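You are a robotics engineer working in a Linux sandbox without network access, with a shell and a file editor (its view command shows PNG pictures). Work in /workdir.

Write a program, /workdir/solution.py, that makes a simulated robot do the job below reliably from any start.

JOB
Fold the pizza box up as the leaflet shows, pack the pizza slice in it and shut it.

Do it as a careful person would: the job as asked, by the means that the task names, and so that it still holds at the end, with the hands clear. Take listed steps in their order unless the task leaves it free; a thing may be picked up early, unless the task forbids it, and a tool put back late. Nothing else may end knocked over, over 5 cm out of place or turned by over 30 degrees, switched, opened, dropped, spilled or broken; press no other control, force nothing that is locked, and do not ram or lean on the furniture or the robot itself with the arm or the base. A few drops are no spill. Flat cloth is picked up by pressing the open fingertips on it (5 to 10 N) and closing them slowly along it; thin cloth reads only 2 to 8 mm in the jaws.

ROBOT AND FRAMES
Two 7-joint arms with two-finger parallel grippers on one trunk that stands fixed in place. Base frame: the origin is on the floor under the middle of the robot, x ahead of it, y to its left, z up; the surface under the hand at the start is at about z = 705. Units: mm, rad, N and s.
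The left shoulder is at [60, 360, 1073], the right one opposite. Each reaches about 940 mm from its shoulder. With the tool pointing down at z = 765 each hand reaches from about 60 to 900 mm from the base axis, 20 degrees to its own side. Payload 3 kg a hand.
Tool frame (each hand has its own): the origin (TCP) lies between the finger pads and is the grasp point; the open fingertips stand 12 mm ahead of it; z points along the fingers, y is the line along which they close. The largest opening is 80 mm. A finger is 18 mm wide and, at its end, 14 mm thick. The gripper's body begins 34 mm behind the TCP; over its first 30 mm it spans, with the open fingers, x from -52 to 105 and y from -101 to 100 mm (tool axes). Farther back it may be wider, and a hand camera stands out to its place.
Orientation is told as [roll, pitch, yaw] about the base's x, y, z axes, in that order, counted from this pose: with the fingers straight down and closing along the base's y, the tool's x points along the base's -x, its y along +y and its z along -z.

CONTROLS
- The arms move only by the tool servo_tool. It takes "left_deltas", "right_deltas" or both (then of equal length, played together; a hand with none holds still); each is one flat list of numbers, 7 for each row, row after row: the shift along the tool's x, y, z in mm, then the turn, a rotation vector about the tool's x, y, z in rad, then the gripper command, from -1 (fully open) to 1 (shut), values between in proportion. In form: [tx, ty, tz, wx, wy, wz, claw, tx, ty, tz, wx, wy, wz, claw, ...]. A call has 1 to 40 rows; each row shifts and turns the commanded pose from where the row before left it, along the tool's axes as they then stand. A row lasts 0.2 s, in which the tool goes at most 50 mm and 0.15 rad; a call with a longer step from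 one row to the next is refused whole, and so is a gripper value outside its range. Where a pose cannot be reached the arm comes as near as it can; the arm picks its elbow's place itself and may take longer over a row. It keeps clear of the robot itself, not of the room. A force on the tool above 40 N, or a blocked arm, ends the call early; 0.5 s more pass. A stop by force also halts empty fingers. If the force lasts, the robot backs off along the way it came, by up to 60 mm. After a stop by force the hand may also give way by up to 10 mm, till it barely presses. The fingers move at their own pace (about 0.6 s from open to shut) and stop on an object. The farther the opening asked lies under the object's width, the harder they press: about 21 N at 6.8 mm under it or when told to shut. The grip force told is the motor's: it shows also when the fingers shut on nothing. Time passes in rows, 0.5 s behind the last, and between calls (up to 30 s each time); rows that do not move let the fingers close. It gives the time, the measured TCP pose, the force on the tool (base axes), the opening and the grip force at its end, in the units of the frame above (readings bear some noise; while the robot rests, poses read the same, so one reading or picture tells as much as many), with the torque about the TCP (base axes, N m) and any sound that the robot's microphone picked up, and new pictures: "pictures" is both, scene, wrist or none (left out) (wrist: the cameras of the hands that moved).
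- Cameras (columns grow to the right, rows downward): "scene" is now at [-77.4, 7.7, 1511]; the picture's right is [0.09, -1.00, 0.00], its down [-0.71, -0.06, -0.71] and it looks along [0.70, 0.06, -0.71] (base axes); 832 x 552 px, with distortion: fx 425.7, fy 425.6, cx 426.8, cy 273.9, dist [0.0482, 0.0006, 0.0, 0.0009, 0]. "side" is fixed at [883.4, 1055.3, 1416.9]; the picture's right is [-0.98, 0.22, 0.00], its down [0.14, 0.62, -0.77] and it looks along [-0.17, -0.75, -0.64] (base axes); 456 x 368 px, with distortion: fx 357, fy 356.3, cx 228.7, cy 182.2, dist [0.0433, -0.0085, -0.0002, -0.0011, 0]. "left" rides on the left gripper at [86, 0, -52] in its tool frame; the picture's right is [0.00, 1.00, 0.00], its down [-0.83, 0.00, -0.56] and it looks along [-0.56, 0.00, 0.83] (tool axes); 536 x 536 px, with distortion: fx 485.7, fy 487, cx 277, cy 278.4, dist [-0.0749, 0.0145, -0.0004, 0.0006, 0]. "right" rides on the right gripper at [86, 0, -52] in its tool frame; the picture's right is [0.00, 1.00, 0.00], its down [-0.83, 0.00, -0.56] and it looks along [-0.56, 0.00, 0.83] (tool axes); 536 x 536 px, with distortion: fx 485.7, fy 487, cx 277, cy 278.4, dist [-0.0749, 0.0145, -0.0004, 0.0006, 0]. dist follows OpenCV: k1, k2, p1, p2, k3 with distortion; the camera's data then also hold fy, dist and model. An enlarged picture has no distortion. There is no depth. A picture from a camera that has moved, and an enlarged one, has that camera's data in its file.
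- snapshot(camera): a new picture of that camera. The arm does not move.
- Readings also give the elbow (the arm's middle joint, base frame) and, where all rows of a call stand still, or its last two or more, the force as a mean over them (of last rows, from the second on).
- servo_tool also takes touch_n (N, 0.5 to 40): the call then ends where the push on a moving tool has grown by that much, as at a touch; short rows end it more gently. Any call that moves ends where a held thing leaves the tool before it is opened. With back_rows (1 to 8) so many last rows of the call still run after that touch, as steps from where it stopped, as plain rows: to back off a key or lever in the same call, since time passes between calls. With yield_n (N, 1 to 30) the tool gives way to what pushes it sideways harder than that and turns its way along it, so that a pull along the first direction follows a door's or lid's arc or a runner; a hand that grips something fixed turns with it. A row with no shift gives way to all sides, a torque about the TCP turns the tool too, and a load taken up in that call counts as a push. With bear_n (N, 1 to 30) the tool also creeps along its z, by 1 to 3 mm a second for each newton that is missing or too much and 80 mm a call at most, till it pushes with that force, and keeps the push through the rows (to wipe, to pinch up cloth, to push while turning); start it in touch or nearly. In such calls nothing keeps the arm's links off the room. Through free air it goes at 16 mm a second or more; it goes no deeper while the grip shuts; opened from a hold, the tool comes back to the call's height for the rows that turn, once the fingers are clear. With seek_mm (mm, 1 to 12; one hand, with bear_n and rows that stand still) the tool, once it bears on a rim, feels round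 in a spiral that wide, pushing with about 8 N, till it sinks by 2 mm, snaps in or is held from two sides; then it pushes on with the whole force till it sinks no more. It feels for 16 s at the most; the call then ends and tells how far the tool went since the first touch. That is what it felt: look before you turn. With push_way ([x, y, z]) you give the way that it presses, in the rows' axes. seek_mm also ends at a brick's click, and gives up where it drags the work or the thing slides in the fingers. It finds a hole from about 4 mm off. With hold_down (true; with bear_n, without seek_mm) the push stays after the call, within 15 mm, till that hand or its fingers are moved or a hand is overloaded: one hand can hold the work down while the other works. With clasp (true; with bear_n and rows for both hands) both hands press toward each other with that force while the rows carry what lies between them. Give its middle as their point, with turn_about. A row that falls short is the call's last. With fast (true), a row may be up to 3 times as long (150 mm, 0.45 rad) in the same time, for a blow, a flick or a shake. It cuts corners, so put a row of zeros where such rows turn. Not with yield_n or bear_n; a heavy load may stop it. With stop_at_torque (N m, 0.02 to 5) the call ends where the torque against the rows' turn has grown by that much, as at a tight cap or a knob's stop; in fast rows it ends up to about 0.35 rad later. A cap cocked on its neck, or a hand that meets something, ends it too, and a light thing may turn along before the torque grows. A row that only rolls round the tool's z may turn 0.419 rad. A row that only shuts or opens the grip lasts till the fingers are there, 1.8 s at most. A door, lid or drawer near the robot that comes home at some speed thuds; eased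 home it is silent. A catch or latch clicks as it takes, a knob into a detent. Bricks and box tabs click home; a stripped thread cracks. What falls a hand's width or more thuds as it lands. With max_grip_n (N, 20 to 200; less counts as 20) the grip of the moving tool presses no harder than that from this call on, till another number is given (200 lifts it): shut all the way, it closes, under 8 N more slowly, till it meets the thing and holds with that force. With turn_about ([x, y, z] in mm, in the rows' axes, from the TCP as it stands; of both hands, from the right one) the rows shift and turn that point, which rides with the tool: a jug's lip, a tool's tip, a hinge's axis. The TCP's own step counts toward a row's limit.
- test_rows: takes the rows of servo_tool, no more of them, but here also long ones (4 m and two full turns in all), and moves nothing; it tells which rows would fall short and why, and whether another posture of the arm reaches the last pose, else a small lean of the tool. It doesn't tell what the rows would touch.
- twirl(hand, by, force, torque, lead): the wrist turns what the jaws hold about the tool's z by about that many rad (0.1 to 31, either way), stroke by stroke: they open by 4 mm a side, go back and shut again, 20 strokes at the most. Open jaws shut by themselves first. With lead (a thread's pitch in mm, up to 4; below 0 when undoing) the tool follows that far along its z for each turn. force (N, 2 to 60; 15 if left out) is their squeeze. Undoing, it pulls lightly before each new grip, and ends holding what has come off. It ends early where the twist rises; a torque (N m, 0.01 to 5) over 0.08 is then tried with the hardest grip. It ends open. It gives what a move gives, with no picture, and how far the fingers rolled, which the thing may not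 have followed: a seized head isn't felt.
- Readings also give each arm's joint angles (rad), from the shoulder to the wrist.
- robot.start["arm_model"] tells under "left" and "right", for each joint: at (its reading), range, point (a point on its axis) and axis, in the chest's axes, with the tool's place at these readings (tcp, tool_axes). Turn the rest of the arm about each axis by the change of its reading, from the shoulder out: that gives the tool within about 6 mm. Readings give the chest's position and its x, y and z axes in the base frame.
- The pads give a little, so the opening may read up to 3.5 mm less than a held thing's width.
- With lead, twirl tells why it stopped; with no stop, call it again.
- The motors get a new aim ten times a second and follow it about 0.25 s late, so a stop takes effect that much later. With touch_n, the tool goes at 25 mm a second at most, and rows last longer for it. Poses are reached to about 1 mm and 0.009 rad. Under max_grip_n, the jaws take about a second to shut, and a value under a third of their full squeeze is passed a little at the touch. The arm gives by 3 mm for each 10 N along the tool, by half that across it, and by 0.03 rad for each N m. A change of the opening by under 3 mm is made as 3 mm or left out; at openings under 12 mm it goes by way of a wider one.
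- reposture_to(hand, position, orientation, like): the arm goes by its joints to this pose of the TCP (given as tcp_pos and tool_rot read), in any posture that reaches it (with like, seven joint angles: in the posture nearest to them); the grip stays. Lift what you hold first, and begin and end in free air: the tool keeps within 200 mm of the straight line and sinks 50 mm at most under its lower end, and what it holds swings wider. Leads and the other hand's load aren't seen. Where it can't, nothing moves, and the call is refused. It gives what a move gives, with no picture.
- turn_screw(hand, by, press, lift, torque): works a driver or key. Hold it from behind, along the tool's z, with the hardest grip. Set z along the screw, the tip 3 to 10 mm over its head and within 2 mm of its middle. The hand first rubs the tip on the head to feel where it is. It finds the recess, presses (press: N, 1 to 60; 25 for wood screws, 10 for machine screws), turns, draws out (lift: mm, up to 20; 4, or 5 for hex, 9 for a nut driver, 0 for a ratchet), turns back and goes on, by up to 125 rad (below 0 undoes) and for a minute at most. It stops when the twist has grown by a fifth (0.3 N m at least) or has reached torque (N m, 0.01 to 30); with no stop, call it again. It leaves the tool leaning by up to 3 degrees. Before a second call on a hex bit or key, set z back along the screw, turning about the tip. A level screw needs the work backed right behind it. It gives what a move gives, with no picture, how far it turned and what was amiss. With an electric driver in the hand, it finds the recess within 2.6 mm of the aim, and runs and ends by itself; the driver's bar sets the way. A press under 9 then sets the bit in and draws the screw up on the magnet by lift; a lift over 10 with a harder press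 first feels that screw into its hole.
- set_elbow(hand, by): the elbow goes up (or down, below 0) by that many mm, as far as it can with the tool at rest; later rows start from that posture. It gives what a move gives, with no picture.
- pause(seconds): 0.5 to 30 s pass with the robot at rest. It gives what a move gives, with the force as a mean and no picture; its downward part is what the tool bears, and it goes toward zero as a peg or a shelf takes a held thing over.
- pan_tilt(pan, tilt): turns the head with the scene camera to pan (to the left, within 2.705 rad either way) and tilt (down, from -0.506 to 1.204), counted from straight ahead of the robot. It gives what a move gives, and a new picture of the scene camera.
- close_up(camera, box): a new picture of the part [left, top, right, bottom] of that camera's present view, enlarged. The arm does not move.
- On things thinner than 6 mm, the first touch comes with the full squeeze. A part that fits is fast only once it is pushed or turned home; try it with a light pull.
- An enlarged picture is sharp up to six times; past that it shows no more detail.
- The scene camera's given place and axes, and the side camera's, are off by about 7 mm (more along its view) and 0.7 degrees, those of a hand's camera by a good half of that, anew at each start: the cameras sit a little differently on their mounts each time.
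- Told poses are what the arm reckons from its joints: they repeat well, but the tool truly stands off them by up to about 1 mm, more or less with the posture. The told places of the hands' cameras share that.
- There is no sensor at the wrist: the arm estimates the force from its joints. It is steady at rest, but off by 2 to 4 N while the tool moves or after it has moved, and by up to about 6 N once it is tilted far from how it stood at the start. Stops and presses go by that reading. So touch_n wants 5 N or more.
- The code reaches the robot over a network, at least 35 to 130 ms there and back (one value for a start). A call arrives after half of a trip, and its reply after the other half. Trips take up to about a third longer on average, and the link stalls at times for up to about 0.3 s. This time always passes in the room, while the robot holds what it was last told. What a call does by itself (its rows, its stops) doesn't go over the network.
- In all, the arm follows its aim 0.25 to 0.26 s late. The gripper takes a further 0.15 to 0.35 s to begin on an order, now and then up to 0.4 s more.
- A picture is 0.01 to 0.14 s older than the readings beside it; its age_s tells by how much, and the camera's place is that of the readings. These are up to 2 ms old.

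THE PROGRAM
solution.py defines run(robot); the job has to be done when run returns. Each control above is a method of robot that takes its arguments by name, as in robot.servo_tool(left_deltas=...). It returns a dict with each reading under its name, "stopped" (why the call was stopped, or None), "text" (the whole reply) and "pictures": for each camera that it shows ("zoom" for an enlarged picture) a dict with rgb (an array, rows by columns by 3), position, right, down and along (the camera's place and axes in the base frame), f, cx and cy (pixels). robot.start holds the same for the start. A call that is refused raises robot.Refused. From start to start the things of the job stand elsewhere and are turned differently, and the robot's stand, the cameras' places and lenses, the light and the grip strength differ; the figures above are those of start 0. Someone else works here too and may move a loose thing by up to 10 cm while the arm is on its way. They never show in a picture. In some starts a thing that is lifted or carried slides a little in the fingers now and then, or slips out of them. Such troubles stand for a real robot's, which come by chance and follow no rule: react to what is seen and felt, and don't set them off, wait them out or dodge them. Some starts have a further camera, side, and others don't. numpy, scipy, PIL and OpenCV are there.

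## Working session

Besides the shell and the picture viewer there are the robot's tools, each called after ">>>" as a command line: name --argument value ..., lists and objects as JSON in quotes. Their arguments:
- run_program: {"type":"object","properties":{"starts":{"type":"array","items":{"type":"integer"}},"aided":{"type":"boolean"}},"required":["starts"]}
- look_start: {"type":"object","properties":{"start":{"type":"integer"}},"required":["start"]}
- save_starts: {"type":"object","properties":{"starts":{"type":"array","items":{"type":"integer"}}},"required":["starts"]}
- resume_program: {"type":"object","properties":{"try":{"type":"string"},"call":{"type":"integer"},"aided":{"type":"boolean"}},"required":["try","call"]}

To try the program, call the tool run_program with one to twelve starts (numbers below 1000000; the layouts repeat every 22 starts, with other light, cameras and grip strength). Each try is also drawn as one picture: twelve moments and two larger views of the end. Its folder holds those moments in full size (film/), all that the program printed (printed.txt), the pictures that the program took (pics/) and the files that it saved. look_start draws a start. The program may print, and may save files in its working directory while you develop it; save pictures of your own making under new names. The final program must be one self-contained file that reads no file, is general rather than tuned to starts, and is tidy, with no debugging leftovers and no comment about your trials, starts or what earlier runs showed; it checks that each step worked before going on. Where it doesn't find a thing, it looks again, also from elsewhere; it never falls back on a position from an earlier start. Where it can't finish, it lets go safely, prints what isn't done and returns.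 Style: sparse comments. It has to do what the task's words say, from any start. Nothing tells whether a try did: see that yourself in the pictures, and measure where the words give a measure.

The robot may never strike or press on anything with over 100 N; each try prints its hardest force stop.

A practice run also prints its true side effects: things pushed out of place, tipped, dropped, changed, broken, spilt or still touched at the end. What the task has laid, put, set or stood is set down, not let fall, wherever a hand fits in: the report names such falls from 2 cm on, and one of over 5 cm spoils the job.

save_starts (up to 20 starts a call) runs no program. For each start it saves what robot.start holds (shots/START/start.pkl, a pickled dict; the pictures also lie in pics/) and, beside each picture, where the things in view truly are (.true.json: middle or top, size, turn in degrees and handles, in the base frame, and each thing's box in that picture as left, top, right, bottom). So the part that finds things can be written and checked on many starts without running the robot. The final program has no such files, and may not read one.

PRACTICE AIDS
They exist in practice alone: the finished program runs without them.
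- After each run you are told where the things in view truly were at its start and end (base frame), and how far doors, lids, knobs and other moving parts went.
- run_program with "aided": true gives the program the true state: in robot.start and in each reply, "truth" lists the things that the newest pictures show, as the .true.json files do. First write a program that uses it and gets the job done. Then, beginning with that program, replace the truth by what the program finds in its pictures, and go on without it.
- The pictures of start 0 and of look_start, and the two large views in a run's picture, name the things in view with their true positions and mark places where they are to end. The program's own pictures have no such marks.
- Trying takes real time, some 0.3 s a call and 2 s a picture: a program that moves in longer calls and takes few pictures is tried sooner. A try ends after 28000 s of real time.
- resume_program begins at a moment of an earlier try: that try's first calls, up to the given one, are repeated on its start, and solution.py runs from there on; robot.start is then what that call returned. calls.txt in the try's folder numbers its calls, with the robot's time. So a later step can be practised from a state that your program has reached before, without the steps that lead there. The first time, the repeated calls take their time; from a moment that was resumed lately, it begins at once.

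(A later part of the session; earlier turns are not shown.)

View /tmp/c.png

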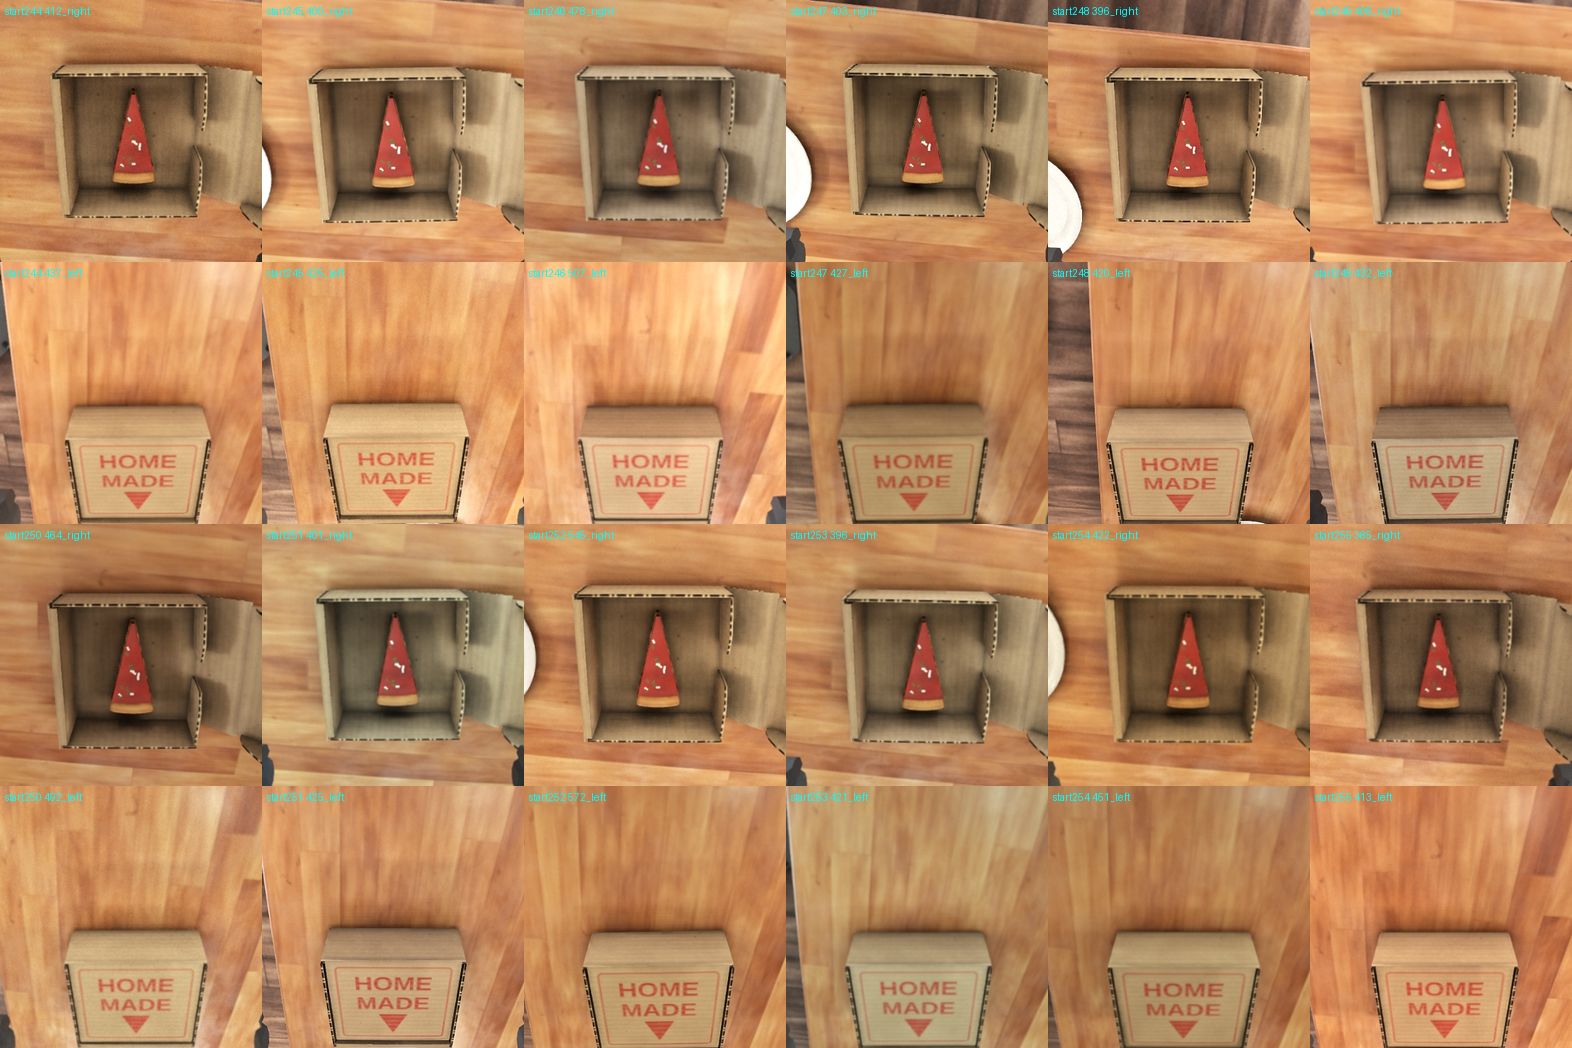

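```bash
cd /workdir; cat src/d_job.py | sed -n 1,330p
```

```text
# ---------------------------------------------------------------- the job

MIDDLE = vec(650, 150, 0)

# name: point on the crease, way to the free edge, length, the tool's axes for prying and for pushing
EDGES = {
    'near': (vec(-76.5, -35, 0), -U, 59.3, ori(-90, 5, 2), ori(-90, 0, 2)),
    'far': (vec(76.5, -35, 0), U, 59.3, ori(-90, -5, 2), ori(-90, 0, 2)),
    'top': (vec(0, -136.5, 0), -V, 61, ori(0, 0, 5), ori(0)),
    'near_wing': (vec(-72, 234, 0), -U, 50.5, ori(-90, 5, 5), ori(-90, 0, 5)),
    'far_wing': (vec(72, 234, 0), U, 50.5, ori(-90, -5, 5), ori(-90, 0, 5)),
    'flap': (vec(0, 271, 0), V, 49.5, ori(0, 0, -5), ori(-90, 0, 10))}

# hand, point on the card, the tool's axes, opening
ON_INNER = 'right', vec(0, -168, 3), ori(90, 0, -15), OPEN
ON_INNER_END = 'right', vec(0, -182, 3), ori(90, 0, -18), OPEN
ON_LID = 'left', vec(0, 160, 3), ori(-90, 0, 24), OPEN
OVER_TRAY = 'right', vec(0, 152, 3), ori(90, 0, -25), 44
ON_WALL = 'right', vec(86, -66, 62), ori(90, 0, -28), OPEN

# hand, the v looked at, the tool's yaw and lean
FROM_BEHIND = 'left', 90, -90, 0
FROM_FRONT = 'right', -60, 90, 0
AT_LID = 'left', 240, -90, 0
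AT_FLAP = 'left', 245, 0, 12
AT_BACK = 'left', 150, 0, 12
AT_TRAY = 'right', 0, 0, 14
AT_INNER = 'right', -95, 0, 12
GLANCES = (0, 400), (20, 480), (-20, 480)  # turned aside, and from how far
HAND_BODY = vec(*[(x, y, z) for x in (-40, 40) for y in (-105, 105) for z in range(-270, 0, 60)])
BACK_CREASE = vec(0, 74.1, 1.5)
SLICE_WIDTH, SLICE_GRIP, BOX_FLOOR = 35.3, 28.5, 3.5


def close(pose, other, mm, degrees):
    return np.hypot(*(pose - other)[:2]) < mm and abs(sin(pose[2] - other[2])) < sin(degrees)


def roomiest(yaws, spare):
    """The pose of the box that leaves the most to spare; spare(spot) lists the margins in mm."""
    x, y, yaw = np.meshgrid(np.arange(450, 780, 5.0), np.arange(-100, 350, 5.0), yaws)

    def spot(u, v):
        return x + 1j * y + (u + 1j * v) * np.exp(1j * np.radians(yaw))

    best = (np.exp(-np.array(spare(spot)) / 12).sum(0) + 0.003 * np.abs(yaw)).argmin()
    return vec(x.flat[best], y.flat[best], yaw.flat[best])


def tray_place(plate, edge):
    """Where both hands reach the sides and ears, clear of the plate."""
    left, right, plate = (complex(*p) for p in (SHOULDER['left'], SHOULDER['right'], plate))
    return roomiest(np.arange(-15, 11, 2.5), lambda spot: [
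        780 - abs(spot(47, -38) - right), 780 - abs(spot(146, -35) - left), abs(spot(-150, -35) - left) - 320,
        *[abs(spot(*p) - plate) - 95 for p in ((-72, -200), (72, -200), (0, -240))],
        abs(spot(0, -290) - plate) - 75, spot(0, 0).imag - 125, 825 - abs(spot(0, 63) - right),
        *[spot(-62, v).real - edge for v in (-182, 160)]])


def lid_place(plate, edge):
    """Where the right hand can hold the lid down while the left one reaches its wings."""
    left, right, plate = (complex(*p) for p in (SHOULDER['left'], SHOULDER['right'], plate))
    return roomiest([5], lambda spot: [
        820 - abs(spot(-13, 152) - right), 780 - abs(spot(86, -66) - right), abs(spot(-130, 234) - left) - 330,
        *[abs(spot(u, -76) - plate) - 115 for u in (-77, 0, 77)], spot(0, 0).imag - max(plate.imag + 100, 30),
        *[spot(*p).real - edge for p in ((-80, -74), (-80, 74), (-60, 234))], edge + 210 - spot(0, 0).real])


class Job(Rig):

    def __init__(self, robot):
        super().__init__(robot)
        self.mounts = {hand: np.zeros(6) for hand in HANDS}
        self.folds = dict.fromkeys(PANELS, 0.0)
        self.plate = self.edge = self.holding = self.last_look = None
        self.laid = False

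    def steps(self):
        return [('finding the blank, the plate and the table edge', self.survey),
                ('sliding the blank to where both hands reach', self.place_blank),
                ('the near side', lambda: self.fold_side('near')),
                ('the far side', lambda: self.fold_side('far')),
                ('the far back ear', lambda: self.fold_ear('far_back', ON_INNER_END, -90, 148)),
                ('the near back ear', lambda: self.fold_ear('near_back', ON_INNER_END, -90, 148)),
                ('the near front ear', lambda: self.fold_ear('near_front', ON_LID, 90, 145)),
                ('the far front ear', lambda: self.fold_ear('far_front', ON_LID, 90, 145)),
                ('the front wall', self.raise_front),
                ('the inner wall', self.roll_inner),
                ('moving the tray to where both hands reach', self.hold_lid),
                ('the near wing', lambda: self.fold_wing('near_wing')),
                ('the far wing', lambda: self.fold_wing('far_wing')),
                ('the flap', self.fold_flap),
                ('the back wall', self.raise_back),
                ('packing the slice', self.pack),
                ('shutting the lid', self.shut)]

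    # ------------------------------------------------------------ looking

    def view(self, hand):
        view = View(self.robot.snapshot(camera=hand)['pictures'][hand], hand, self.mounts[hand])
        other = self.measured(OTHER[hand])
        view.hide(other.place + HAND_BODY @ other.axes.T)
        return view

    def go(self, hand, v, yaw, lean, distance=400, pose=None):
        """Take a hand to where its camera looks at the box (or at the thing at pose)."""
        R = turn(0, 0, yaw) @ ori(0, lean)
        clear = 240 if hand == 'left' and self.folds['back'] else 150
        self.swing(hand, self.at(v * V, R, LENS + distance * GAZE, pose, gap=OPEN), clear)

    def look(self, hand, *where, **how):
        self.go(hand, *where, **how)
        return self.view(hand)

    def locate(self, view, unsure=(), span=130, twist=35):
        """Follow the box from where it was; where that fits badly, search round about."""
        unsure = [*unsure, *(name for name in ('front', 'back') if 0 < self.folds[name] < 80)]
        only = sorted(set(PANELS) - family(unsure))
        pose, quality = fit([view], self.pose, self.folds, only, near=True)
        if quality < 0.85:
            found = search(view, self.pose, self.folds, only, span, twist)
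            if found[1] > min(max(quality + 0.1, 0.78), quality + 0.45):
                pose, quality = found
        if quality > 0.45:
            self.pose = pose
        view.learn(self.pose, self.folds)
        return quality

    def see(self, lookout, **limits):
        """Find the box anew, and the angle of each named panel, up to its limit."""
        self.last_look = lookout, limits
        hand, v, yaw, lean = lookout
        unsure = [name for name in limits if self.folds[name] > 45]
        for aside, distance in GLANCES:
            view = self.look(hand, v, yaw + aside, lean, distance)
            if self.locate(view, unsure, *((24, 5) if self.holding else ())) > 0.45 or self.holding:
                break
        else:
            raise Trouble('the box is not to be seen')
        for name, limit in limits.items():
            self.folds[name] = read_angle(view, self.pose, self.folds, name, np.arange(limit, -1, -2.0))
        return view

    def watch(self):
        """Make sure, with the left hand's camera as it stands, that the box has not been moved."""
        before = self.pose
        if self.locate(self.view('left')) < 0.25 or not close(self.pose, before, 9, 3):
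            raise Trouble('the box has been moved')

    def find_blank(self):
        """The blank's known size also tells how far the left camera sits off along its view."""
        hand, v, yaw, lean = FROM_BEHIND
        for aside, distance in GLANCES:
            view, mounts = self.look(hand, v, yaw + aside, lean, distance), dict(self.mounts)
            pose, quality = fit([view], search(view, self.pose, self.folds)[0], self.folds, PANELS, mounts)
            if quality > 0.6:
                self.pose, self.mounts = pose, mounts
                return
        raise Trouble('the blank is not to be seen')

    def survey(self):
        self.pose = MIDDLE
        if self.locate(self.view('left'), span=170) < 0.6:
            self.find_blank()
        self.plate = self.edge = None
        for back, y in ((70, -180), (140, -150), (10, -250), (30, -90)):
            view = self.look('right', 0, 0, 19, 420, pose=(self.pose[0] - back, y, 0))
            piece = find_slice(view, PLATE_FLOOR)
            if self.plate is None and piece is not None:
                self.plate = find_plate(view, piece)
            if self.plate is not None:
                self.edge = find_table_edge(view, self.plate)
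            if self.edge:
                return
        raise Trouble('the plate or the edge of the table is not to be seen')

    def calibrate(self):
        """Work out how the cameras sit on the hands, from views of the blank from three sides."""
        views = [self.look(*lookout) for lookout in (
            ('left', 170, 60, 0), ('left', 130, -15, 12), FROM_BEHIND,
            ('right', -110, -45, 12), ('right', -70, 15, 12), FROM_FRONT)]
        mounts = dict(self.mounts)
        pose, quality = fit(views, self.pose, self.folds, PANELS, mounts)
        if quality < 0.5:
            raise Trouble('the views of the blank do not agree')
        self.pose, self.mounts = pose, mounts

    # ------------------------------------------------------------ holding and shifting

    def hold(self, spot, force):
        """One hand keeps the card down; the hand that did so before stays till it is needed."""
        hand, point, R, gap = spot
        if self.holding is not spot:
            self.press(hand, point, R, force, gap)
        elif abs(self.force(hand)[2] - force) > 7:
            self.bear_down(hand, force, True)
        self.holding = spot

    def slide(self, goal):
        spots = {'left': (vec(0, 215, 3), ori(-90)), 'right': (vec(-45, -100, 3), ori(0, -15))}
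        for hand, (point, R) in spots.items():
            self.press(hand, point, R, 8, gap=0, stay=False)
        change = 1.08 * (goal - self.pose)  # the fingertips slip a little on the card
        count = 3 + int((np.hypot(*change[:2]) + 4 * abs(change[2])) // 14)
        poses = [self.pose + change * i / count for i in range(1, count + 1)]
        ways = {hand: [self.at(vec(*point[:2], self.tip(hand)[2]), R, pose=pose) for pose in poses]
                for hand, (point, R) in spots.items()}
        self.pose = goal
        self.play(ways, bear_n=8)
        self.go(*FROM_FRONT)

    def place_blank(self):
        goal = tray_place(self.plate, self.edge)
        for _ in range(4):
            self.find_blank()
            if close(self.pose, goal, 12, 3):
                self.calibrate()
                self.last_look = FROM_BEHIND, {}
                self.hold(ON_INNER, 25)
                return self.watch()
            self.slide(goal)
        raise Trouble('the blank does not follow the hands')

    def place_tray(self):
        """Drag the tray by its front wall."""
        goal, wall = lid_place(self.plate, self.edge), vec(0, -70.6, 26)
        self.holding = None
        for _ in range(3):
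            self.see(FROM_BEHIND)
            if close(self.pose, goal, 15, 6):
                return
            self.swing('right', self.at(wall, ori(0), gap=30), 110)
            self.watch()
            self.pinch('right', self.at(wall, ori(0)), 30, (7, 11))
            self.pose = goal
            self.move('right', self.at(wall + 0.5 * Z, ori(0), step=12), self.at(wall, ori(0)))
            self.let_go('right', 24, 70)
        raise Trouble('the tray does not follow the hand')

    def hold_lid(self):
        self.place_tray()
        self.see(AT_LID)
        self.hold(OVER_TRAY, 24)
        self.watch()

    # ------------------------------------------------------------ folding

    def pry(self, hand, name, to=75):
        """Raise a flat panel by the friction of the shut fingers on its edge."""
        crease, way, length, R, _ = EDGES[name]
        face = vec(0, -14 * np.sign(R[:, 1] @ way), 12)

        def at(r, z, step=40):
            return self.at(crease + r * way + z * Z, R, face, gap=0, step=step)

        self.swing(hand, at(length + 10, 80), 100)
        self.move(hand, at(length + 7, 10, 25), at(length + 6, -3, 2))
        z = floor = self.tip(hand, face)[2]
        r = length + 3
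        for _ in range(5):
            self.move(hand, at(r + 3, z, 1.5), at(r, z, 1.5))
            idle = self.force(hand) @ way
            while self.force(hand) @ way - idle < 9 and r > length - 19:
                r -= 1.5
                z -= max(0, self.tip(hand, face)[2] - floor - 0.3)
                self.move(hand, at(r, z, 1.5))
            here = self.tip(hand, face)
            reached = (here - crease) @ way
            hangs_at_edge = here[2] < -0.5 and abs(at(length, 0).place[0] - self.edge) < 28
            if reached < length + 1.5 and not hangs_at_edge:
                break
            floor, r = max(here[2] + 0.9, 1.2), reached + 1  # caught on the edge of the table
            z += floor - here[2]
        else:
            raise Trouble('the fingers do not get to the edge of the card')
        arm = length - 3
        self.move(hand, *[at(r - arm * (1 - cos(t)), z + arm * sin(t), 1.5 if t <= 10 else 2.5)
                          for t in range(5, to + 1, 5)])
        self.move(hand, *[at((length + 4) * cos(t), (length + 4) * sin(t), 10)
                          for t in np.linspace(to - 10, 30, 4)], at(length + 15, 32))
        self.folds[name] = 0.45 * to

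    def push(self, hand, name, to, seconds, force=0):
        """Bend a raised panel well past upright and keep it there; card springs back by two fifths."""
        crease, way, length, _, R = EDGES[name]
        start = min(self.folds[name], 34)
        depth = min(length / 4, length * sin(start) - 8)
        side = -np.round(R.T @ way)

        def at(r, t, out=0, step=40):
            touch = side * (14 + depth / 3 if side[1] else 9.5) + TIP - depth * Z
            if t > 108:
                touch, r = side * (14 if side[1] else 6) + TIP, r - 0.9 * depth
            radial, normal = way * cos(t) + Z * sin(t), Z * cos(t) - way * sin(t)
            return self.at(crease + r * radial + 1.5 * (Z - normal) + out * way, R, touch, gap=0, step=step)

        self.swing(hand, at(length, start + 15, 30), 90)
        self.sync(hand)
        self.move(hand, at(length, start + 15, 30, 15), at(length, start, 12, 10))
        self.move(hand, *[at(length - 1, t, step=5) for t in np.linspace(start, to, 16)])
        if force:
            self.bear(hand, force, 15)
            if not 13 < self.tip(hand)[2] < 34:
                self.folds[name] = 60
                raise Trouble('the fingers did not bear on the panel')
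        self.pause(seconds)
        self.folds[name] = rest = 0.6 * (to + 0.4 * force)
        self.move(hand, *[at(length, t, step=8) for t in np.linspace(to, rest - 15, 7)],
                  at(length, rest - 15, 20))

    def stand_up(self, name, lookout, *pushing):
        """Pry a panel off the table if it still lies there, then push it over."""
        if self.folds[name] < 16:
            self.pry(lookout[0], name)
            self.expect(name, lookout, 16)
        self.push(lookout[0], name, *pushing)

    def expect(self, name, lookout, least):
        self.see(lookout, **{name: self.folds[name]})
        if self.folds[name] < least:
            raise Trouble(f'the panel has stayed at {self.folds[name]:.0f} degrees')

    def fold_side(self, name):
        self.hold(ON_INNER, 25)
        self.stand_up(name, FROM_BEHIND, 138, 6, 24)
        self.folds.update({name + '_front': -11, name + '_back': -11})  # bent out by the floor
        self.see(FROM_BEHIND)
```

```bash
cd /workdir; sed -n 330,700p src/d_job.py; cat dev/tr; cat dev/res
```

```text
    def fold_ear(self, name, held_at, yaw, to):
        self.hold(held_at, 12)
        hand = OTHER[held_at[0]]
        side, hinge = PANELS[name][:2]
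        grip = vec(*np.sign(hinge) * (127.5, 114.7), 1.5)
        held = placed(name, {side: 90})[0].T @ ori(yaw)

        def at(angle, upright=89):
            R, t = placed(name, {side: upright, name: angle})
            return self.at(R @ grip + t, R @ held, TCP)

        start, rest = self.folds[name], 0.6 * to
        self.pinch(hand, at(start, self.folds[side]), 40)
        self.move(hand, at(start), *map(at, np.linspace(start, to, 20)))
        self.pause(8)
        self.folds[name] = rest
        self.move(hand, *map(at, np.linspace(to, rest, 8)), at(rest, self.folds[side]))
        self.let_go(hand, 24)

    def raise_front(self):
        """Stand the inner wall up, then pull the front wall up by it."""
        self.hold(ON_LID, 22)
        if not self.folds['top']:
            self.see(AT_INNER)
        self.stand_up('top', AT_INNER, 140, 8)
        self.see(AT_INNER)
        held = placed('inner', {'top': 90})[0].T @ ori(0)

        def at(front, slope, step=40):
            R, t = placed('inner', {'front': front, 'top': (slope - front) / 2, 'inner': (slope - front) / 2})
            return self.at(R @ vec(0, -190, 1.5) + t, R @ held, TCP, step=step)

        self.pinch('right', at(0, 80), 60)
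        self.move('right', *[at(93 * s, 78 + 34 * s, 5) for s in np.linspace(0, 1, 13)])
        self.pause(8)
        self.folds.update(front=50, top=29, inner=29)
        self.move('right', *[at(front, 112) for front in np.linspace(93, 55, 5)])
        self.let_go('right', 40, 40)

    def roll_inner(self):
        """One finger backs the front wall while the other rolls the inner wall down into the slots."""
        self.last_look = FROM_BEHIND, {}
        self.hold(ON_LID, 22)
        wall = -77.5  # where the outer finger backs the front wall

        def at(v, z, lean, gap, step=40):
            return self.at(vec(0, v, z), ori(0, 0, -lean), vec(0, -gap / 2, 12), gap=gap, step=step)

        def move(*way, **options):
            self.move('right', *way, may_slip=True, **options)

        def seat(v, opening):
            """The palm bears on the ridge between the fingers."""
            move(*[at(v, 22, 0, opening)] * 6)
            self.bear('right', 26, 18, may_slip=True)
            move(self.aim['right'].but(up=9, gap=opening + 4))
            self.sync('right')

        self.swing('right', at(-180, 110, 40, 45), 130)
        move(at(-166, 58, 40, 45, 20), max_grip_n=200)
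        for v, z, lean in ((-123.5, 41, 42), (-99.5, 43, 46), (-78.5, 45, 46), (-78, 52, 20), (-78, 55, 0)):
            move(at(v, z, lean, 45, 5))
        for z, gap in zip((46, 38, 32, 28, 25, 23, 22, 22, 22), range(42, 17, -3)):
            move(at(wall, z, 0, gap, 3))
        for opening in (13, 10, 10.6, 9.5, 10, 10.3):
            move(*[at(wall, 22, 0, min(self.gap('right') - 3, 18)).but(gap=0)] * 4)
            for _ in range(5):  # rocking walks the tabs over the floor
                gap = self.gap('right')
                if gap < 10 or self.clicks:
                    break
                move(*[at(wall, 22, lean, max(gap - 2 - i / 3, 9.4)).but(gap=0)
                       for i, lean in enumerate((2, 4, 6, 8, 10, 12, 12, 12, 9, 6, 3, 0, 0, 0))])
            if not self.clicks:
                seat(wall - 1, opening)
            if self.clicks:
                break
        else:
            move(*[at(wall - 3, 26, 0, gap) for gap in range(20, OPEN + 1, 10)], at(wall - 3, 90, 0, OPEN, 15))
            raise Trouble('the tabs do not click into the slots')
        seat(wall - 4, 20)
        self.folds.update(near=89, far=89, near_front=90, far_front=90, front=90, top=90, inner=90)
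        self.let_go('right', 24, 70)
        self.swing('right', self.at(vec(0, -90, 120), ori(0), gap=30), 110)

    def fold_wing(self, name):
        self.hold(OVER_TRAY, 24)
        self.stand_up(name, AT_LID, 160, 8)
        self.expect(name, AT_LID, 80)

    def fold_flap(self):
        """The flap stays short of square: it is what wedges the lid shut."""
        self.hold(OVER_TRAY, 24)
        self.stand_up('flap', AT_FLAP, 115, 6)
        self.expect('flap', AT_FLAP, 54)

    def lid_slope(self):
        R, t = placed('lid', self.folds)
        _, v, z = R @ vec(0, 271, 1.5) + t - BACK_CREASE
        return np.degrees(np.arctan2(z, v))

    def behind_lid(self, u, slope, out, R, tool, step):
        """An open hand at the lid's far edge, where that has turned about the back crease."""
        point = BACK_CREASE + u * U + 197 * (V * cos(slope) + Z * sin(slope)) + out * V
        return self.at(point, R, tool, gap=OPEN, step=step)

    def hoist_lid(self):
        """Lift the lid by a wing, so that it stays high enough for a finger to get under it."""
        wing, start = self.folds['near_wing'], self.folds['back']
        held = placed('near_wing', {'near_wing': 90})[0].T @ ori(-90, 0, 3)

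        def at(back):
            R, t = placed('near_wing', {'near_wing': wing - back / 8, 'back': back})
            return self.at(R @ vec(-109, 212, 1.5) + t, turn(-back / 3, 0, 0) @ R @ held, TCP, step=8)

        self.pinch('left', at(start), 30)
        self.move('left', *map(at, np.linspace(start, 60, 13)))
        self.pause(5)
        self.folds.update(back=17, lid=6)
        self.move('left', *map(at, np.linspace(60, 24, 5)))
        self.let_go('left', 30)

    def raise_back(self):
        self.holding = None
        self.swivel.update(left=20, right=30)
        self.go(*AT_LID)
        self.see(AT_TRAY)
        self.swivel['right'] = 50
        self.hold(ON_WALL, 18)
        self.go(*FROM_BEHIND)
        self.watch()
        if self.folds['back'] < 10:
            self.hoist_lid()
            self.expect('back', AT_BACK, 10)

        def at(slope, out=0, step=8):
            R = ori(-90, 0, np.interp(slope, (20, 85), (30, 20)))
            return self.behind_lid(86, slope, out, R, vec(-11, 0, 0), step)

        start = max(self.lid_slope() - 10, 10)
        self.swing('left', at(start, 50), 240)
        self.move('left', at(start, 50, 25), at(start, 12, 12), *map(at, np.linspace(start, 91, 13)))
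        self.pause(6)
        self.folds.update(back=36, lid=8)
        self.move('left', *[at(slope, step=15) for slope in np.linspace(91, 38, 5)], at(36, 40, 40))
        self.expect('back', AT_BACK, 24)

    # ------------------------------------------------------------ packing and shutting

    def inside(self, piece, margin=0):
        B, o = frame(self.pose)
        corners = (on_table(piece, vec((-51, 0, 0), (51, 25, 0), (51, -25, 0))) - o) @ B
        return bool((np.abs(corners[:, :2]) < 74 + margin).all())

    def slice_floor(self, piece):
        if self.inside(piece, 12):
            return BOX_FLOOR
        return PLATE_FLOOR if np.linalg.norm(piece[:2] - self.plate) < 60 else 0

    def seek_slice(self):
        for dx, dy, distance in ((0, 0, 340), (-60, 0, 460), (-60, -110, 440), (-60, 110, 440)):
            view = self.look('right', 0, 0, 12, distance, pose=(*self.plate + (dx, dy), 0))
            piece = find_slice(view, PLATE_FLOOR)
            if piece is not None:
                plate = find_plate(view, piece)
                self.plate = self.plate if plate is None else plate
                return piece
        raise Trouble('the slice is not to be seen')

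    def over_slice(self, piece):
        """Go to above the slice and see that it lies still; gives its pose, and the hand's yaw on it."""
        for _ in range(4):
            piece = self.seek_slice() if piece is None else piece
            floor, facing = self.slice_floor(piece), 0 if cos(piece[2]) > -0.2 else 180
            self.swing('right', self.at(vec(0, 0, floor + 100), ori(facing), TCP, piece, gap=SLICE_WIDTH + 16), 100)
            seen = find_slice(self.view('right'), floor)
            if seen is not None and close(seen, piece, 3, 3):
                return (seen + piece) / 2 if abs(seen - piece)[2] < 3 else seen, facing
            piece = seen
        raise Trouble('the slice does not lie still')

    def close_a_little(self):
        """The jaws make this order as their least step, 3 mm; being past it, they do not drive on."""
        self.pause(0.5)
        self.move('right', self.aim['right'].but(gap=self.gap('right') - 2.3), may_slip=True)
        self.pause(0.5)

    def take_slice(self, piece):
        """Set the jaws beside the narrow end and move them up the wedge till it fits; squeeze from just clear of it."""
        def at(along, **how):
            return self.at(vec(along, 0, self.slice_floor(piece) + SLICE_GRIP), ori(facing), TCP, piece, **how)

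        for least in (1.3, 1.2, 1.1, 1):
            piece, facing = self.over_slice(piece)
            self.move('right', at(1).but(up=50), max_grip_n=200)
            self.move('right', at(1, step=5), touch_n=8)
            self.move('right', at(1, gap=SLICE_WIDTH + 3.3))
            self.close_a_little()
            self.move('right', at(12.5, step=1.5), may_slip=True)
            for along in np.arange(11.8, 4, -0.7):
                self.move('right', at(along), may_slip=True)
                if self.grip_force() < 0.25:
                    break
            grip = at(along - 0.8)
            self.move('right', grip, may_slip=True)
            self.close_a_little()
            if self.grip_force() > least:
                return grip, facing
            self.release_slice()
        raise Trouble('the jaws do not get hold of the slice')

    def grip_force(self):
        """The reading is noisy, so it is taken as a mean."""
        readings = []
        for _ in range(4):
            self.pause(0.5)
            readings.append(self.now['right_gripper_force'])
        return np.mean(readings)

    def holds_slice(self):
        return self.now['right_gripper_force'] > 0.8 and not self.now['stopped'] or self.grip_force() > 0.4

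    def carry(self, *way):
        for aim in way:
            for _ in range(5):
                self.move('right', aim, may_slip=True)
                arrived = not self.now['stopped']
                if not self.holds_slice():
                    raise Trouble('the slice has slipped out of the jaws')
                if arrived:
                    break

    def release_slice(self):
        here = self.aim['right'].but(gap=SLICE_WIDTH + 11, step=20)
        self.move('right', here, may_slip=True)
        self.move('right', here, here, here.but(up=90))

    def set_down(self, place):
        self.carry(place.but(up=30, step=15), place.but(up=10, step=10))
        self.move('right', place.but(step=4), may_slip=True)
        self.release_slice()

    def pack(self):
        """A slice that has slipped into the box is taken up again and set down properly."""
        self.holding = None
        self.swivel['right'] = 30
        self.go(*FROM_BEHIND)
        piece = find_slice(self.see(AT_TRAY), BOX_FLOOR)
        if piece is None or not self.inside(piece, 12):
            piece = None
        elif self.laid and self.inside(piece):
            return
        self.laid = False
        grip, facing = self.take_slice(piece)
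        place = self.at(vec(8 * cos(facing), 3, BOX_FLOOR + SLICE_GRIP), ori(facing), TCP)
        try:
            self.carry(grip.but(up=14, step=5), grip.but(up=80, step=12), place.but(up=82, step=20))
            self.watch()
        except Trouble:
            if self.holds_slice():
                self.carry(self.aim['right'].at_least(115), grip.but(up=80, step=20))
                self.set_down(grip)
            raise
        self.set_down(place)
        self.laid = True
        piece = find_slice(self.see(AT_TRAY), BOX_FLOOR)
        if piece is None or not self.inside(piece):
            raise Trouble('the slice is not in the box')

    def shut(self):
        self.hold(ON_WALL, 18)
        self.watch()

        def behind(slope, out=0, step=8):
            R = ori(0, 0, np.interp(slope, (40, 85), (42, 36)))
            return self.behind_lid(0, slope, out, R, vec(0, -57, 0), step)

        def on_lid(lid, r):
            (Q, t), R = placed('lid', {'back': 90, 'lid': lid}), ori(0, 0, 37)
            point = Q @ vec(0, 133 + r, -7 * abs(R[:, 1] @ Q[:, 2])) + t
            return self.at(point, R, vec(0, -47, 12), step=4)

        def astride(lid, step=40):
            """One fingertip behind the back wall, the other on the lid."""
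            return self.at(vec(0, 76.3, 48), ori(0, 0, 10 + 0.94 * (90 - lid)), vec(0, 40, 11.5), step=step)

        def on_flap(lid, flap, r, off=0, step=40):
            (Q, t), R = placed('flap', {'back': 90, 'lid': lid, 'flap': flap}), ori(90, 0, -40)
            return self.at(Q @ vec(0, 271 + r, -off - 8 * abs(R[:, 0] @ Q[:, 2])) + t, R, gap=0, step=step)

        start = self.lid_slope() - 13
        self.swing('left', behind(start, 40), 240)
        self.move('left', behind(start, 15, 25), *map(behind, np.linspace(start, 85, 7)))
        self.move('left', *[on_lid(*x) for x in ((0, 110), (15, 90), (30, 79), (43, 79))])
        self.holding = None
        self.move('right', self.at(vec(86, -74, 76), ori(90, 0, -28), step=5),
                  self.at(vec(86, -125, 100), ori(90, 0, -35), step=15),
                  self.at(vec(0, -135, 140), ori(90, 0, -40), gap=0, step=20))
        self.sync('right')
        self.move('left', on_lid(52, 79), astride(61, 4))
        self.move('right', on_flap(61, 52, 35, 10, 15),
                  *[on_flap(61, flap, 35, step=4) for flap in np.linspace(52, 116, 8)])
        for lid, flap, r in ((65, 115, 33), (68, 114, 29), (72, 109, 22), (75, 105, 16)):
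            self.play({'left': [astride(lid)] * 2, 'right': [on_flap(lid, flap, r)] * 2})
        self.move('right', on_flap(75, 105, 16, 20, 5), self.at(vec(0, -130, 130), ori(90, 0, -30), step=20))
        self.move('left', *map(astride, np.linspace(75, 91, 9)))
        self.pause(8)
        self.folds.update(back=88, lid=92, flap=88, near_wing=90, far_wing=90)
        last = self.aim['left']
        away = frame(self.pose)[0] @ V
        self.move('left', Aim(last.place + 4 * away + 15 * Z, last.axes, step=3),
                  Aim(last.place + 10 * away + 120 * Z, last.axes, step=20))
        self.go(*FROM_FRONT)
        self.pause(3)
        self.expect('lid', FROM_BEHIND, 82)

    # ------------------------------------------------------------ when a step fails

    def free_hands(self):
        """Let go of what is pinched and lift both hands clear."""
        self.holding = None
        for hand in HANDS:
            self.sync(hand)
            if 1 < self.gap(hand) < 38:
                self.move(hand, self.aim[hand].but(gap=self.gap(hand) + 14), may_slip=True)
        self.play({hand: [self.aim[hand].but(up=30, step=8), self.aim[hand].but(up=30).at_least(250)]
                   for hand in HANDS}, may_slip=True)
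        self.strained.update(HANDS)

    def recover(self):
        self.free_hands()
        if self.last_look:
            self.go(*FROM_FRONT)
            self.go(*FROM_BEHIND)
            lookout, limits = self.last_look
            self.see(lookout, **limits)
        if self.folds['front'] == 90 and not close(self.pose, lid_place(self.plate, self.edge), 30, 10):
            self.place_tray()


def attempt(job, step, tries=5):
    for i in range(tries):
        try:
            if i:
                job.recover()
            step()
            return True
        except (Trouble, job.robot.Refused) as trouble:
            print(f'  {trouble}')
    return False


def run(robot):
    job = Job(robot)
    steps = job.steps()
    for i, (name, step) in enumerate(steps):
        if not attempt(job, step):
            try:
                job.free_hands()
            except (Trouble, robot.Refused) as trouble:
                print(f'  {trouble}')
            print('Not done:', '; '.join(name for name, _ in steps[i:]))
            return
    print('The box is folded, packed and shut.')
#!/bin/bash
# dev/tr RUN FROM TO
sed -n "/^STEP $2/,/^STEP $3/p" /workdir/runs/$1/trace.txt | sed 's/ serv / /; s/@[-0-9.,]* //; s/roll_inner/ri/' | cut -c1-160 | grep -v "swing\|keep_el"
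#!/usr/bin/env python3
# dev/res RUN STEP LAST TRACE [nth]: builds a test solution that goes on at STEP of that run
import sys,os
run,step,last,trace=sys.argv[1:5]; nth=int(sys.argv[5]) if len(sys.argv)>5 else 0
L=[l for l in open(f'/workdir/runs/{run}/states.txt') if l.split()[0]==step][nth].split(' ',3)
open('/workdir/src/t.py','w').write(open('/workdir/src/dbg.py').read()+f'OPT.update(fix=False,last={last},trace=[{trace}],state={L[3].strip()!r})\n')
os.system('/workdir/src/mk t'); print('resume',run,'call',L[1])
```

```bash
cd /workdir; head -c 1500 runs/084_start252/calls.txt; echo; wc -l runs/084_start252/calls.txt; ls runs/084_start252; ls runs/084_start252/pics | grep png | tr '\n' ' '; cat src/c_rig.py; cat src/dbg.py
```

```text
1 0.1 s snapshot
2 3.2 s servo_tool
3 3.2 s snapshot
4 6.4 s servo_tool
5 6.5 s snapshot
6 9.3 s servo_tool
7 10.7 s reposture_to
8 12.2 s reposture_to
9 13.6 s reposture_to
10 15.7 s servo_tool
11 17.9 s servo_tool
12 20.6 s servo_tool
13 22.8 s servo_tool
14 24.9 s servo_tool
15 28.6 s servo_tool
16 30.1 s servo_tool
17 33.5 s servo_tool
18 35.0 s servo_tool
19 36.6 s servo_tool
20 36.7 s snapshot
21 43.4 s servo_tool
22 44.2 s reposture_to
23 45.6 s reposture_to
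24 45.6 s snapshot
25 48.6 s servo_tool
26 48.6 s snapshot
27 51.6 s servo_tool
28 52.7 s reposture_to
29 54.2 s reposture_to
30 54.2 s snapshot
31 58.8 s servo_tool
32 58.9 s snapshot
33 61.4 s servo_tool
34 61.5 s snapshot
35 64.4 s servo_tool
36 64.5 s snapshot
37 66.5 s servo_tool
38 68.7 s servo_tool
39 70.8 s servo_tool
40 70.9 s snapshot
41 73.5 s servo_tool
42 74.7 s reposture_to
43 77.6 s servo_tool
44 78.7 s servo_tool
45 79.7 s servo_tool
46 80.4 s servo_tool
47 81.2 s servo_tool
48 83.6 s servo_tool
49 84.3 s servo_tool
50 85.1 s servo_tool
51 85.8 s servo_tool
52 86.6 s servo_tool
53 87.3 s servo_tool
54 88.1 s servo_tool
55 88.8 s servo_tool
56 89.6 s servo_tool
57 90.3 s servo_tool
58 91.3 s servo_tool
59 92.3 s servo_tool
60 93.0 s servo_tool
61 94.0 s servo_tool
62 94.7 s servo_tool
63 95.5 s servo_tool
64 96.4 s servo_tool
65 103.8 s servo_tool
66 106.4 s servo_tool
67 109.3 s servo_tool
68 109.4 s snapshot
69 112.2 s servo_tool
70 113.4 s servo_tool
71 114.7 s servo_tool
72 115.8 s servo_tool
73 
515 runs/084_start252/calls.txt
calls.txt
film
film.png
pics
printed.txt
solution.py
000_left.png 000_right.png 000_scene.png 000_side.png 001_left.png 003_right.png 006_left.png 026_left.png 031_left.png 034_left.png 039_left.png 041_right.png 044_right.png 046_right.png 051_left.png 086_left.png 094_left.png 129_left.png 137_left.png 174_left.png 181_left.png 207_left.png 218_left.png 234_left.png 245_left.png 289_right.png 305_right.png 313_right.png 356_left.png 358_left.png 365_left.png 367_left.png 371_left.png 387_left.png 396_left.png 409_left.png 417_left.png 431_left.png 438_left.png 444_right.png 450_left.png 459_left.png 467_left.png 471_right.png 474_right.png 476_right.png 507_right.png 537_left.png 545_right.png 551_left.png 572_left.png 

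# ---------------------------------------------------------------- moving

TCP, TIP = vec(0, 0, 0), vec(0, 0, 12)
LENS, GAZE = vec(86, 0, -52), vec(-0.56, 0, 0.83)
OPEN = 80


class Aim(NamedTuple):
    """A pose of the TCP, with the opening to ask for and the length of the rows that lead there."""
    place: np.ndarray
    axes: np.ndarray
    gap: float = None
    step: float = 40

    def but(self, up=0, **changes):
        return self._replace(place=self.place + up * Z, **changes)

    def at_least(self, height):
        return self.but(up=max(0, TABLE + height - self.place[2]), step=40)

    def heading(self, hand):
        """The yaw, counted within the range of that arm's wrist."""
        x, y = self.place[:2] - SHOULDER[hand]
        least = np.degrees(np.arctan2(y, x)) - (225 if hand == 'left' else 135)
        z, w = Rotation.from_matrix(self.axes @ DOWN).as_quat()[2:]
        return (np.degrees(2 * np.arctan2(z, w)) - least) % 360 + least


def twist(start, end):
    return Rotation.from_matrix(start.axes.T @ end.axes).as_rotvec()


def elbow_motion(model, joints, hand):
    """How far the elbow is swung outward, and the joint motion that swings it on with the tool at rest."""
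    R, t, points, axes = np.eye(3), np.zeros(3), [], []
    for point, axis, change in zip(np.array(model['point']), np.array(model['axis']), joints - model['at']):
        points.append(R @ point + t)
        axes.append(R @ axis)
        Q = turn(*axis * np.degrees(change))
        R, t = R @ Q, t + R @ (point - Q @ point)
    points, axes = np.array(points), np.array(axes)
    line, elbow = points[4] - points[0], points[3] - points[0]
    line *= (-1 if hand == 'left' else 1) / np.linalg.norm(line)
    motion = np.linalg.svd(np.c_[np.cross(points, axes) / 300, axes].T)[2][-1]
    shift = motion[:3] @ np.cross(axes[:3], points[3] - points[:3])
    outward = np.cross(line, Z)
    swivel = np.degrees(np.arctan2(elbow @ outward, elbow @ np.cross(outward, line)))
    return swivel, motion * np.sign(shift @ np.cross(line, elbow))


class Rig:
    """Leads the hands along lists of aims, given in the frame of the box."""

    def __init__(self, robot):
        self.robot, self.now = robot, robot.start
        self.pose = None
        self.aim = {hand: self.measured(hand).but(gap=min(self.gap(hand), OPEN)) for hand in HANDS}
        self.strained = set()
        self.swivel = {'left': 36, 'right': 14}
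        self.clicks = 0

    def measured(self, hand):
        R = Rotation.from_euler('xyz', self.now[hand + '_tool_rot']).as_matrix() @ DOWN
        return Aim(vec(*self.now[hand + '_tcp_pos']), R)

    def sync(self, hand):
        self.aim[hand] = self.measured(hand).but(gap=self.aim[hand].gap)

    def gap(self, hand):
        return self.now[hand + '_finger_gap']

    def tip(self, hand, tool=TIP):
        (B, o), now = frame(self.pose), self.measured(hand)
        return B.T @ (now.place + now.axes @ tool - o)

    def force(self, hand):
        return frame(self.pose)[0].T @ self.now[hand + '_contact_force']

    def at(self, point, R, tool=TIP, pose=None, **how):
        """The aim that puts a point of the tool on a point of the box (or of the thing at pose)."""
        B, o = frame(self.pose if pose is None else pose)
        return Aim(o + B @ (point - R @ tool), B @ R, **how)

    def rows(self, hand, way):
        rows = [self.aim[hand]]
        for aim in way:
            last = rows[-1]
            shift, w = aim.place - last.place, twist(last, aim)
            count = np.ceil(max(np.linalg.norm(shift) / aim.step, np.linalg.norm(w) / 0.13, 1) - 1e-6)
            gap = last.gap if aim.gap is None else aim.gap
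            rows += [Aim(last.place + s * shift, last.axes @ turn(*np.degrees(s * w)), gap)
                     for s in np.arange(1, count + 1) / count]
        return rows[1:]

    def play(self, ways, may_slip=False, **options):
        rows = {hand: self.rows(hand, way) for hand, way in ways.items()}
        count = max(map(len, rows.values()))
        for first in range(0, count, 40):
            before, deltas = dict(self.aim), {hand + '_deltas': [] for hand in rows}
            for i in range(first, min(first + 40, count)):
                for hand in rows:
                    last, aim = before[hand], rows[hand][min(i, len(rows[hand]) - 1)]
                    row = *last.axes.T @ (aim.place - last.place), *twist(last, aim), 1 - aim.gap / 40
                    deltas[hand + '_deltas'] += map(float, row)
                    before[hand] = aim
            self.now = self.robot.servo_tool(**deltas, pictures='none', **options)
            self.aim = before
            self.clicks += self.now['text'].count('click')
            short = max(np.linalg.norm(self.measured(hand).place - self.aim[hand].place) for hand in rows)
            stretched = 'out of reach' in self.now['text']
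            if self.now['stopped'] or stretched or 'bear_n' in options:
                for hand in rows:
                    self.sync(hand)
                    self.strained.add(hand)
            if self.now['stopped']:
                if may_slip and 'held thing' in self.now['text']:
                    return
                raise Trouble(self.now['stopped'])
            if stretched and short > 8 and 'bear_n' not in options:
                raise Trouble('the arm does not reach')

    def move(self, hand, *way, **options):
        self.play({hand: way}, **options)

    def pause(self, seconds):
        self.now = self.robot.pause(seconds=seconds)

    def keep_elbow(self, hand):
        """The arms do not avoid each other; with the elbows out, their forearms stay apart."""
        model, joints = self.robot.start['arm_model'][hand], np.array(self.now[hand + '_joint angles'])
        way = self.swivel[hand] - elbow_motion(model, joints, hand)[0]
        if -25 < way < 12 or joints[1] < 0.2:  # drawn in, the shoulder would turn the wrong way round
            return
        low, high = np.array(model['range']).T
        path = []
        for _ in range(120):
            swivel, motion = elbow_motion(model, joints, hand)
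            joints = joints + 0.04 * np.sign(way) * motion
            if way * (self.swivel[hand] - swivel) < 0 or (joints < low).any() or (joints > high).any():
                break
            path.append(joints)
        place = {'position': self.now[hand + '_tcp_pos'], 'orientation': self.now[hand + '_tool_rot']}
        for joints in path[::-20][::-1]:
            self.now = self.robot.reposture_to(hand=hand, like=joints.tolist(), **place)
            self.sync(hand)

    def swing(self, hand, goal, height=150):
        """Up, over and round to above a goal, no lower than height."""
        if hand in self.strained:
            start = self.aim[hand].but(up=25, step=13)
            self.move(hand, start, start.at_least(height))
            self.sync(hand)
        start, goal = self.aim[hand].at_least(height), goal.at_least(height)
        a, b = start.heading(hand), goal.heading(hand)
        between = [Aim(start.place + s * (goal.place - start.place), ori(a + s * (b - a)), goal.gap)
                   for s in np.linspace(0, 1, int(abs(b - a) // 100) + 2)[1:-1]]
        self.move(hand, start, *between, goal)
        if hand in self.strained:
            self.sync(hand)
            self.strained.discard(hand)
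        self.keep_elbow(hand)

    def bear(self, hand, force, rows=12, **options):
        self.move(hand, *[self.aim[hand]] * rows, bear_n=force, **options)

    def bear_down(self, hand, force, stay):
        self.bear(hand, force, 8, hold_down=stay, push_way=(-self.aim[hand].axes[2]).tolist())

    def press(self, hand, point, R, force, gap=OPEN, stay=True):
        """Put the fingertips on the card and bear down."""
        lowest = 8 * abs(R[2, 0]) + (gap / 2 + 13) * abs(R[2, 1])
        spot = self.at(point + lowest * Z, R, gap=gap)
        self.swing(hand, spot.but(up=100))
        self.move(hand, spot.but(up=12, step=25), spot.but(up=1, step=5))
        self.bear_down(hand, force, stay)
        if abs(self.tip(hand)[2] - lowest - point[2]) > 5:
            raise Trouble('the fingers did not come to rest on the card')

    def pinch(self, hand, grip, opening, thickness=(1.2, 5)):
        """Come down astride a standing panel and shut the jaws on it."""
        self.swing(hand, grip.but(up=45, gap=opening), 110)
        self.move(hand, grip.but(up=45, step=40), grip.but(step=20), grip.but(gap=0), max_grip_n=20)
        self.move(hand, *[grip] * 3)
        if not thickness[0] < self.gap(hand) < thickness[1]:
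            raise Trouble('the jaws did not close on the card')

    def let_go(self, hand, opening, rise=50):
        here = self.aim[hand].but(gap=opening)
        self.move(hand, *[here] * 3, here.but(up=rise))


# ================================================================ test only
import pickle, sys
np.set_printoptions(suppress=True)
TRUE={'left side':'near','right side':'far','left front ear':'near_front','left back ear':'near_back','right front ear':'far_front','right back ear':'far_back','front wall':'front','wall top':'top','inner wall':'inner','back wall':'back','lid':'lid','lid flap':'flap','left lid wing':'near_wing','right lid wing':'far_wing'}
OPT=dict(last=99,fix=False,trace=(9,16),state=None)
def true_state(r):
    T={t['name']:t for t in r.get('truth') or []}; a={TRUE[n[10:]]:t['now'] for n,t in T.items() if n[10:] in TRUE and 'now' in t}
    P=[(vec(*PANELS[TRUE[n[10:]]][1]),vec(*t['pivot'][:2])) for n,t in T.items() if n[10:] in TRUE and (TRUE[n[10:]] in('near','far','front','back') or (TRUE[n[10:]] in('lid','flap') and abs(a.get('back',99))+abs(a.get('lid',99))<5))]
    pose=None
    if 'pizza box' in T: P.append((vec(0,0),vec(*T['pizza box']['centre'][:2])))
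    if len(P)>1:
        X,Y=np.array([p[0] for p in P]),np.array([p[1] for p in P]); x,y=X-X.mean(0),Y-Y.mean(0)
        w=np.degrees(np.arctan2((x[:,0]*y[:,1]-x[:,1]*y[:,0]).sum(),(x*y).sum())); pose=vec(*Y.mean(0)-turn(0,0,w)[:2,:2]@X.mean(0),w)
    return T,a,pose
def f1(x): return ','.join(f'{v:.1f}' for v in x)
class Proxy:
    def __init__(s,r): s.r=r; s.start=r.start; s.Refused=r.Refused; s.n=0; s.log=open('log.txt','w'); s.tr=open('trace.txt','w'); s.trace=False; s.said={}; s.angles={}; s.shot=r.start
    def note(s,*x): print(*x,file=s.tr,flush=True)
    def __getattr__(s,name):
        def call(**k):
            if s.trace and name=='servo_tool': k['pictures']='both'
            r=getattr(s.r,name)(**k); s.n+=1; s.shot=r if name=='snapshot' else s.shot; s.log.write(r['text']+'\n\n'); s.log.flush()
            f=sys._getframe(1); N=[]
            while f:
                if f.f_code.co_name not in('play','move','<lambda>','attempt','run','<module>','main'): N.append(f.f_code.co_name)
                f=f.f_back
            ex=' | '.join(l for l in r['text'].split('\n') if not l.startswith(('t:','left','right_','right joints','chest','head','stops so')))
            T,a,p=true_state(r); new={n:v for n,v in a.items() if abs(v-s.said.get(n,0))>1.5}; s.said.update(new); s.angles.update(a)
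            hs=[h for h in HANDS if h+'_deltas' in k] ; j=s.job
            s.note(s.n,r.get('t',''),name[:4],'<'.join(N[:2]),*[f"{h[0]} tip {f1(frame(j.pose)[0].T@(vec(*r[h+'_tcp_pos'])+Rotation.from_euler('xyz',r[h+'_tool_rot']).as_matrix()@DOWN@TIP-frame(j.pose)[1]))} F {f1(frame(j.pose)[0].T@r[h+'_contact_force'])} g {r[h+'_finger_gap']} {r[h+'_gripper_force']}N" for h in hs],*[f'{n}={v:.0f}' for n,v in new.items()],'' if p is None else '@'+f1(p),'!'+ex[:150] if ex.strip() and name!='snapshot' else '')
            return r
        return call
class Job(Job):
    def __init__(s,robot):
        robot=Proxy(robot); robot.job=s; super().__init__(robot); s.k=0
        if OPT['state']:
            s.__dict__.update(eval(OPT['state'],dict(array=np.array,np=np))); s.holding=globals().get(s.holding or ''); s.strained=set(HANDS); s.last_look=None
    def steps(s):
        def wrap(i,f):
            def g():
                s.robot.trace=i in OPT['trace']; print(f'[{i}]',end=' '); s.robot.note('STEP',i)
                st={k:getattr(s,k) for k in('pose','mounts','folds','plate','edge','swivel','clicks')}; st['holding']=next((k for k,v in globals().items() if v is s.holding and v is not None),None); st['first']=i
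                print(i,s.robot.n,s.now['t'],repr(st).replace('\n',''),file=open('states.txt','a'))
                f()
            return g
        return [(n,wrap(i,f)) for i,(n,f) in enumerate(super().steps())][getattr(s,'first',0):OPT['last']+1]
    def view(s,hand):
        v=super().view(hand); s.k+=1; T,a,p=true_state(s.robot.shot)
        pickle.dump(dict(pic=s.robot.shot['pictures'][hand],hand=hand,mount=s.mounts[hand],pose=s.pose,holding=s.holding and s.holding[0],folds=dict(s.folds),look=s.last_look,T=T,a=a,p=p,by=sys._getframe(2).f_code.co_name,n=s.robot.n),open(f'v{s.robot.n:03d}.pkl','wb'))
        return v
    def off(s,p): return f1([*(frame(p)[0].T[:2,:2]@(s.pose-p)[:2]),s.pose[2]-p[2]]) if p is not None else '?'
    def see(s,lookout,**ranges):
        v=super().see(lookout,**ranges); T,a,p=true_state(s.robot.shot); a=s.robot.angles
        tr={n:a.get(n,0)+(a.get('inner',0) if n=='top' else 0.7*(a.get('lid',0)-s.folds['lid']) if n=='back' else 0) for n in ranges}
        txt=' '.join(f"{n}={s.folds[n]:.0f}/{tr[n]:.0f}" for n in ranges)+f' ({s.off(p)} q{agreement(v,s.pose,s.folds):.1f})'
        print(txt,end=' '); s.robot.note('  SEE',txt)
        if OPT['fix']:
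            for n in ranges:
                if abs(tr[n]-s.folds[n])>8: s.folds[n]=tr[n]
            if p is not None and s.mounts['left'].any() and (np.hypot(*(s.pose-p)[:2])>5 or abs(s.pose[2]-p[2])>2): s.pose=p
        return v
    def watch(s):
        try: super().watch()
        finally: T,a,p=true_state(s.robot.shot); print(f'W({s.off(p)})',end=' '); s.robot.note('  WATCH',s.off(p))
    def survey(s):
        super().survey(); T=true_state(s.robot.shot)[0]; print('edge',round(s.edge),'plate',s.plate.round(),T.get('pizza plate',{}).get('centre'),end=' ')
    def calibrate(s):
        super().calibrate(); print('cal',s.off(true_state(s.robot.shot)[2]),'at',s.pose.round(),end=' '); s.robot.note(s.mounts)
```

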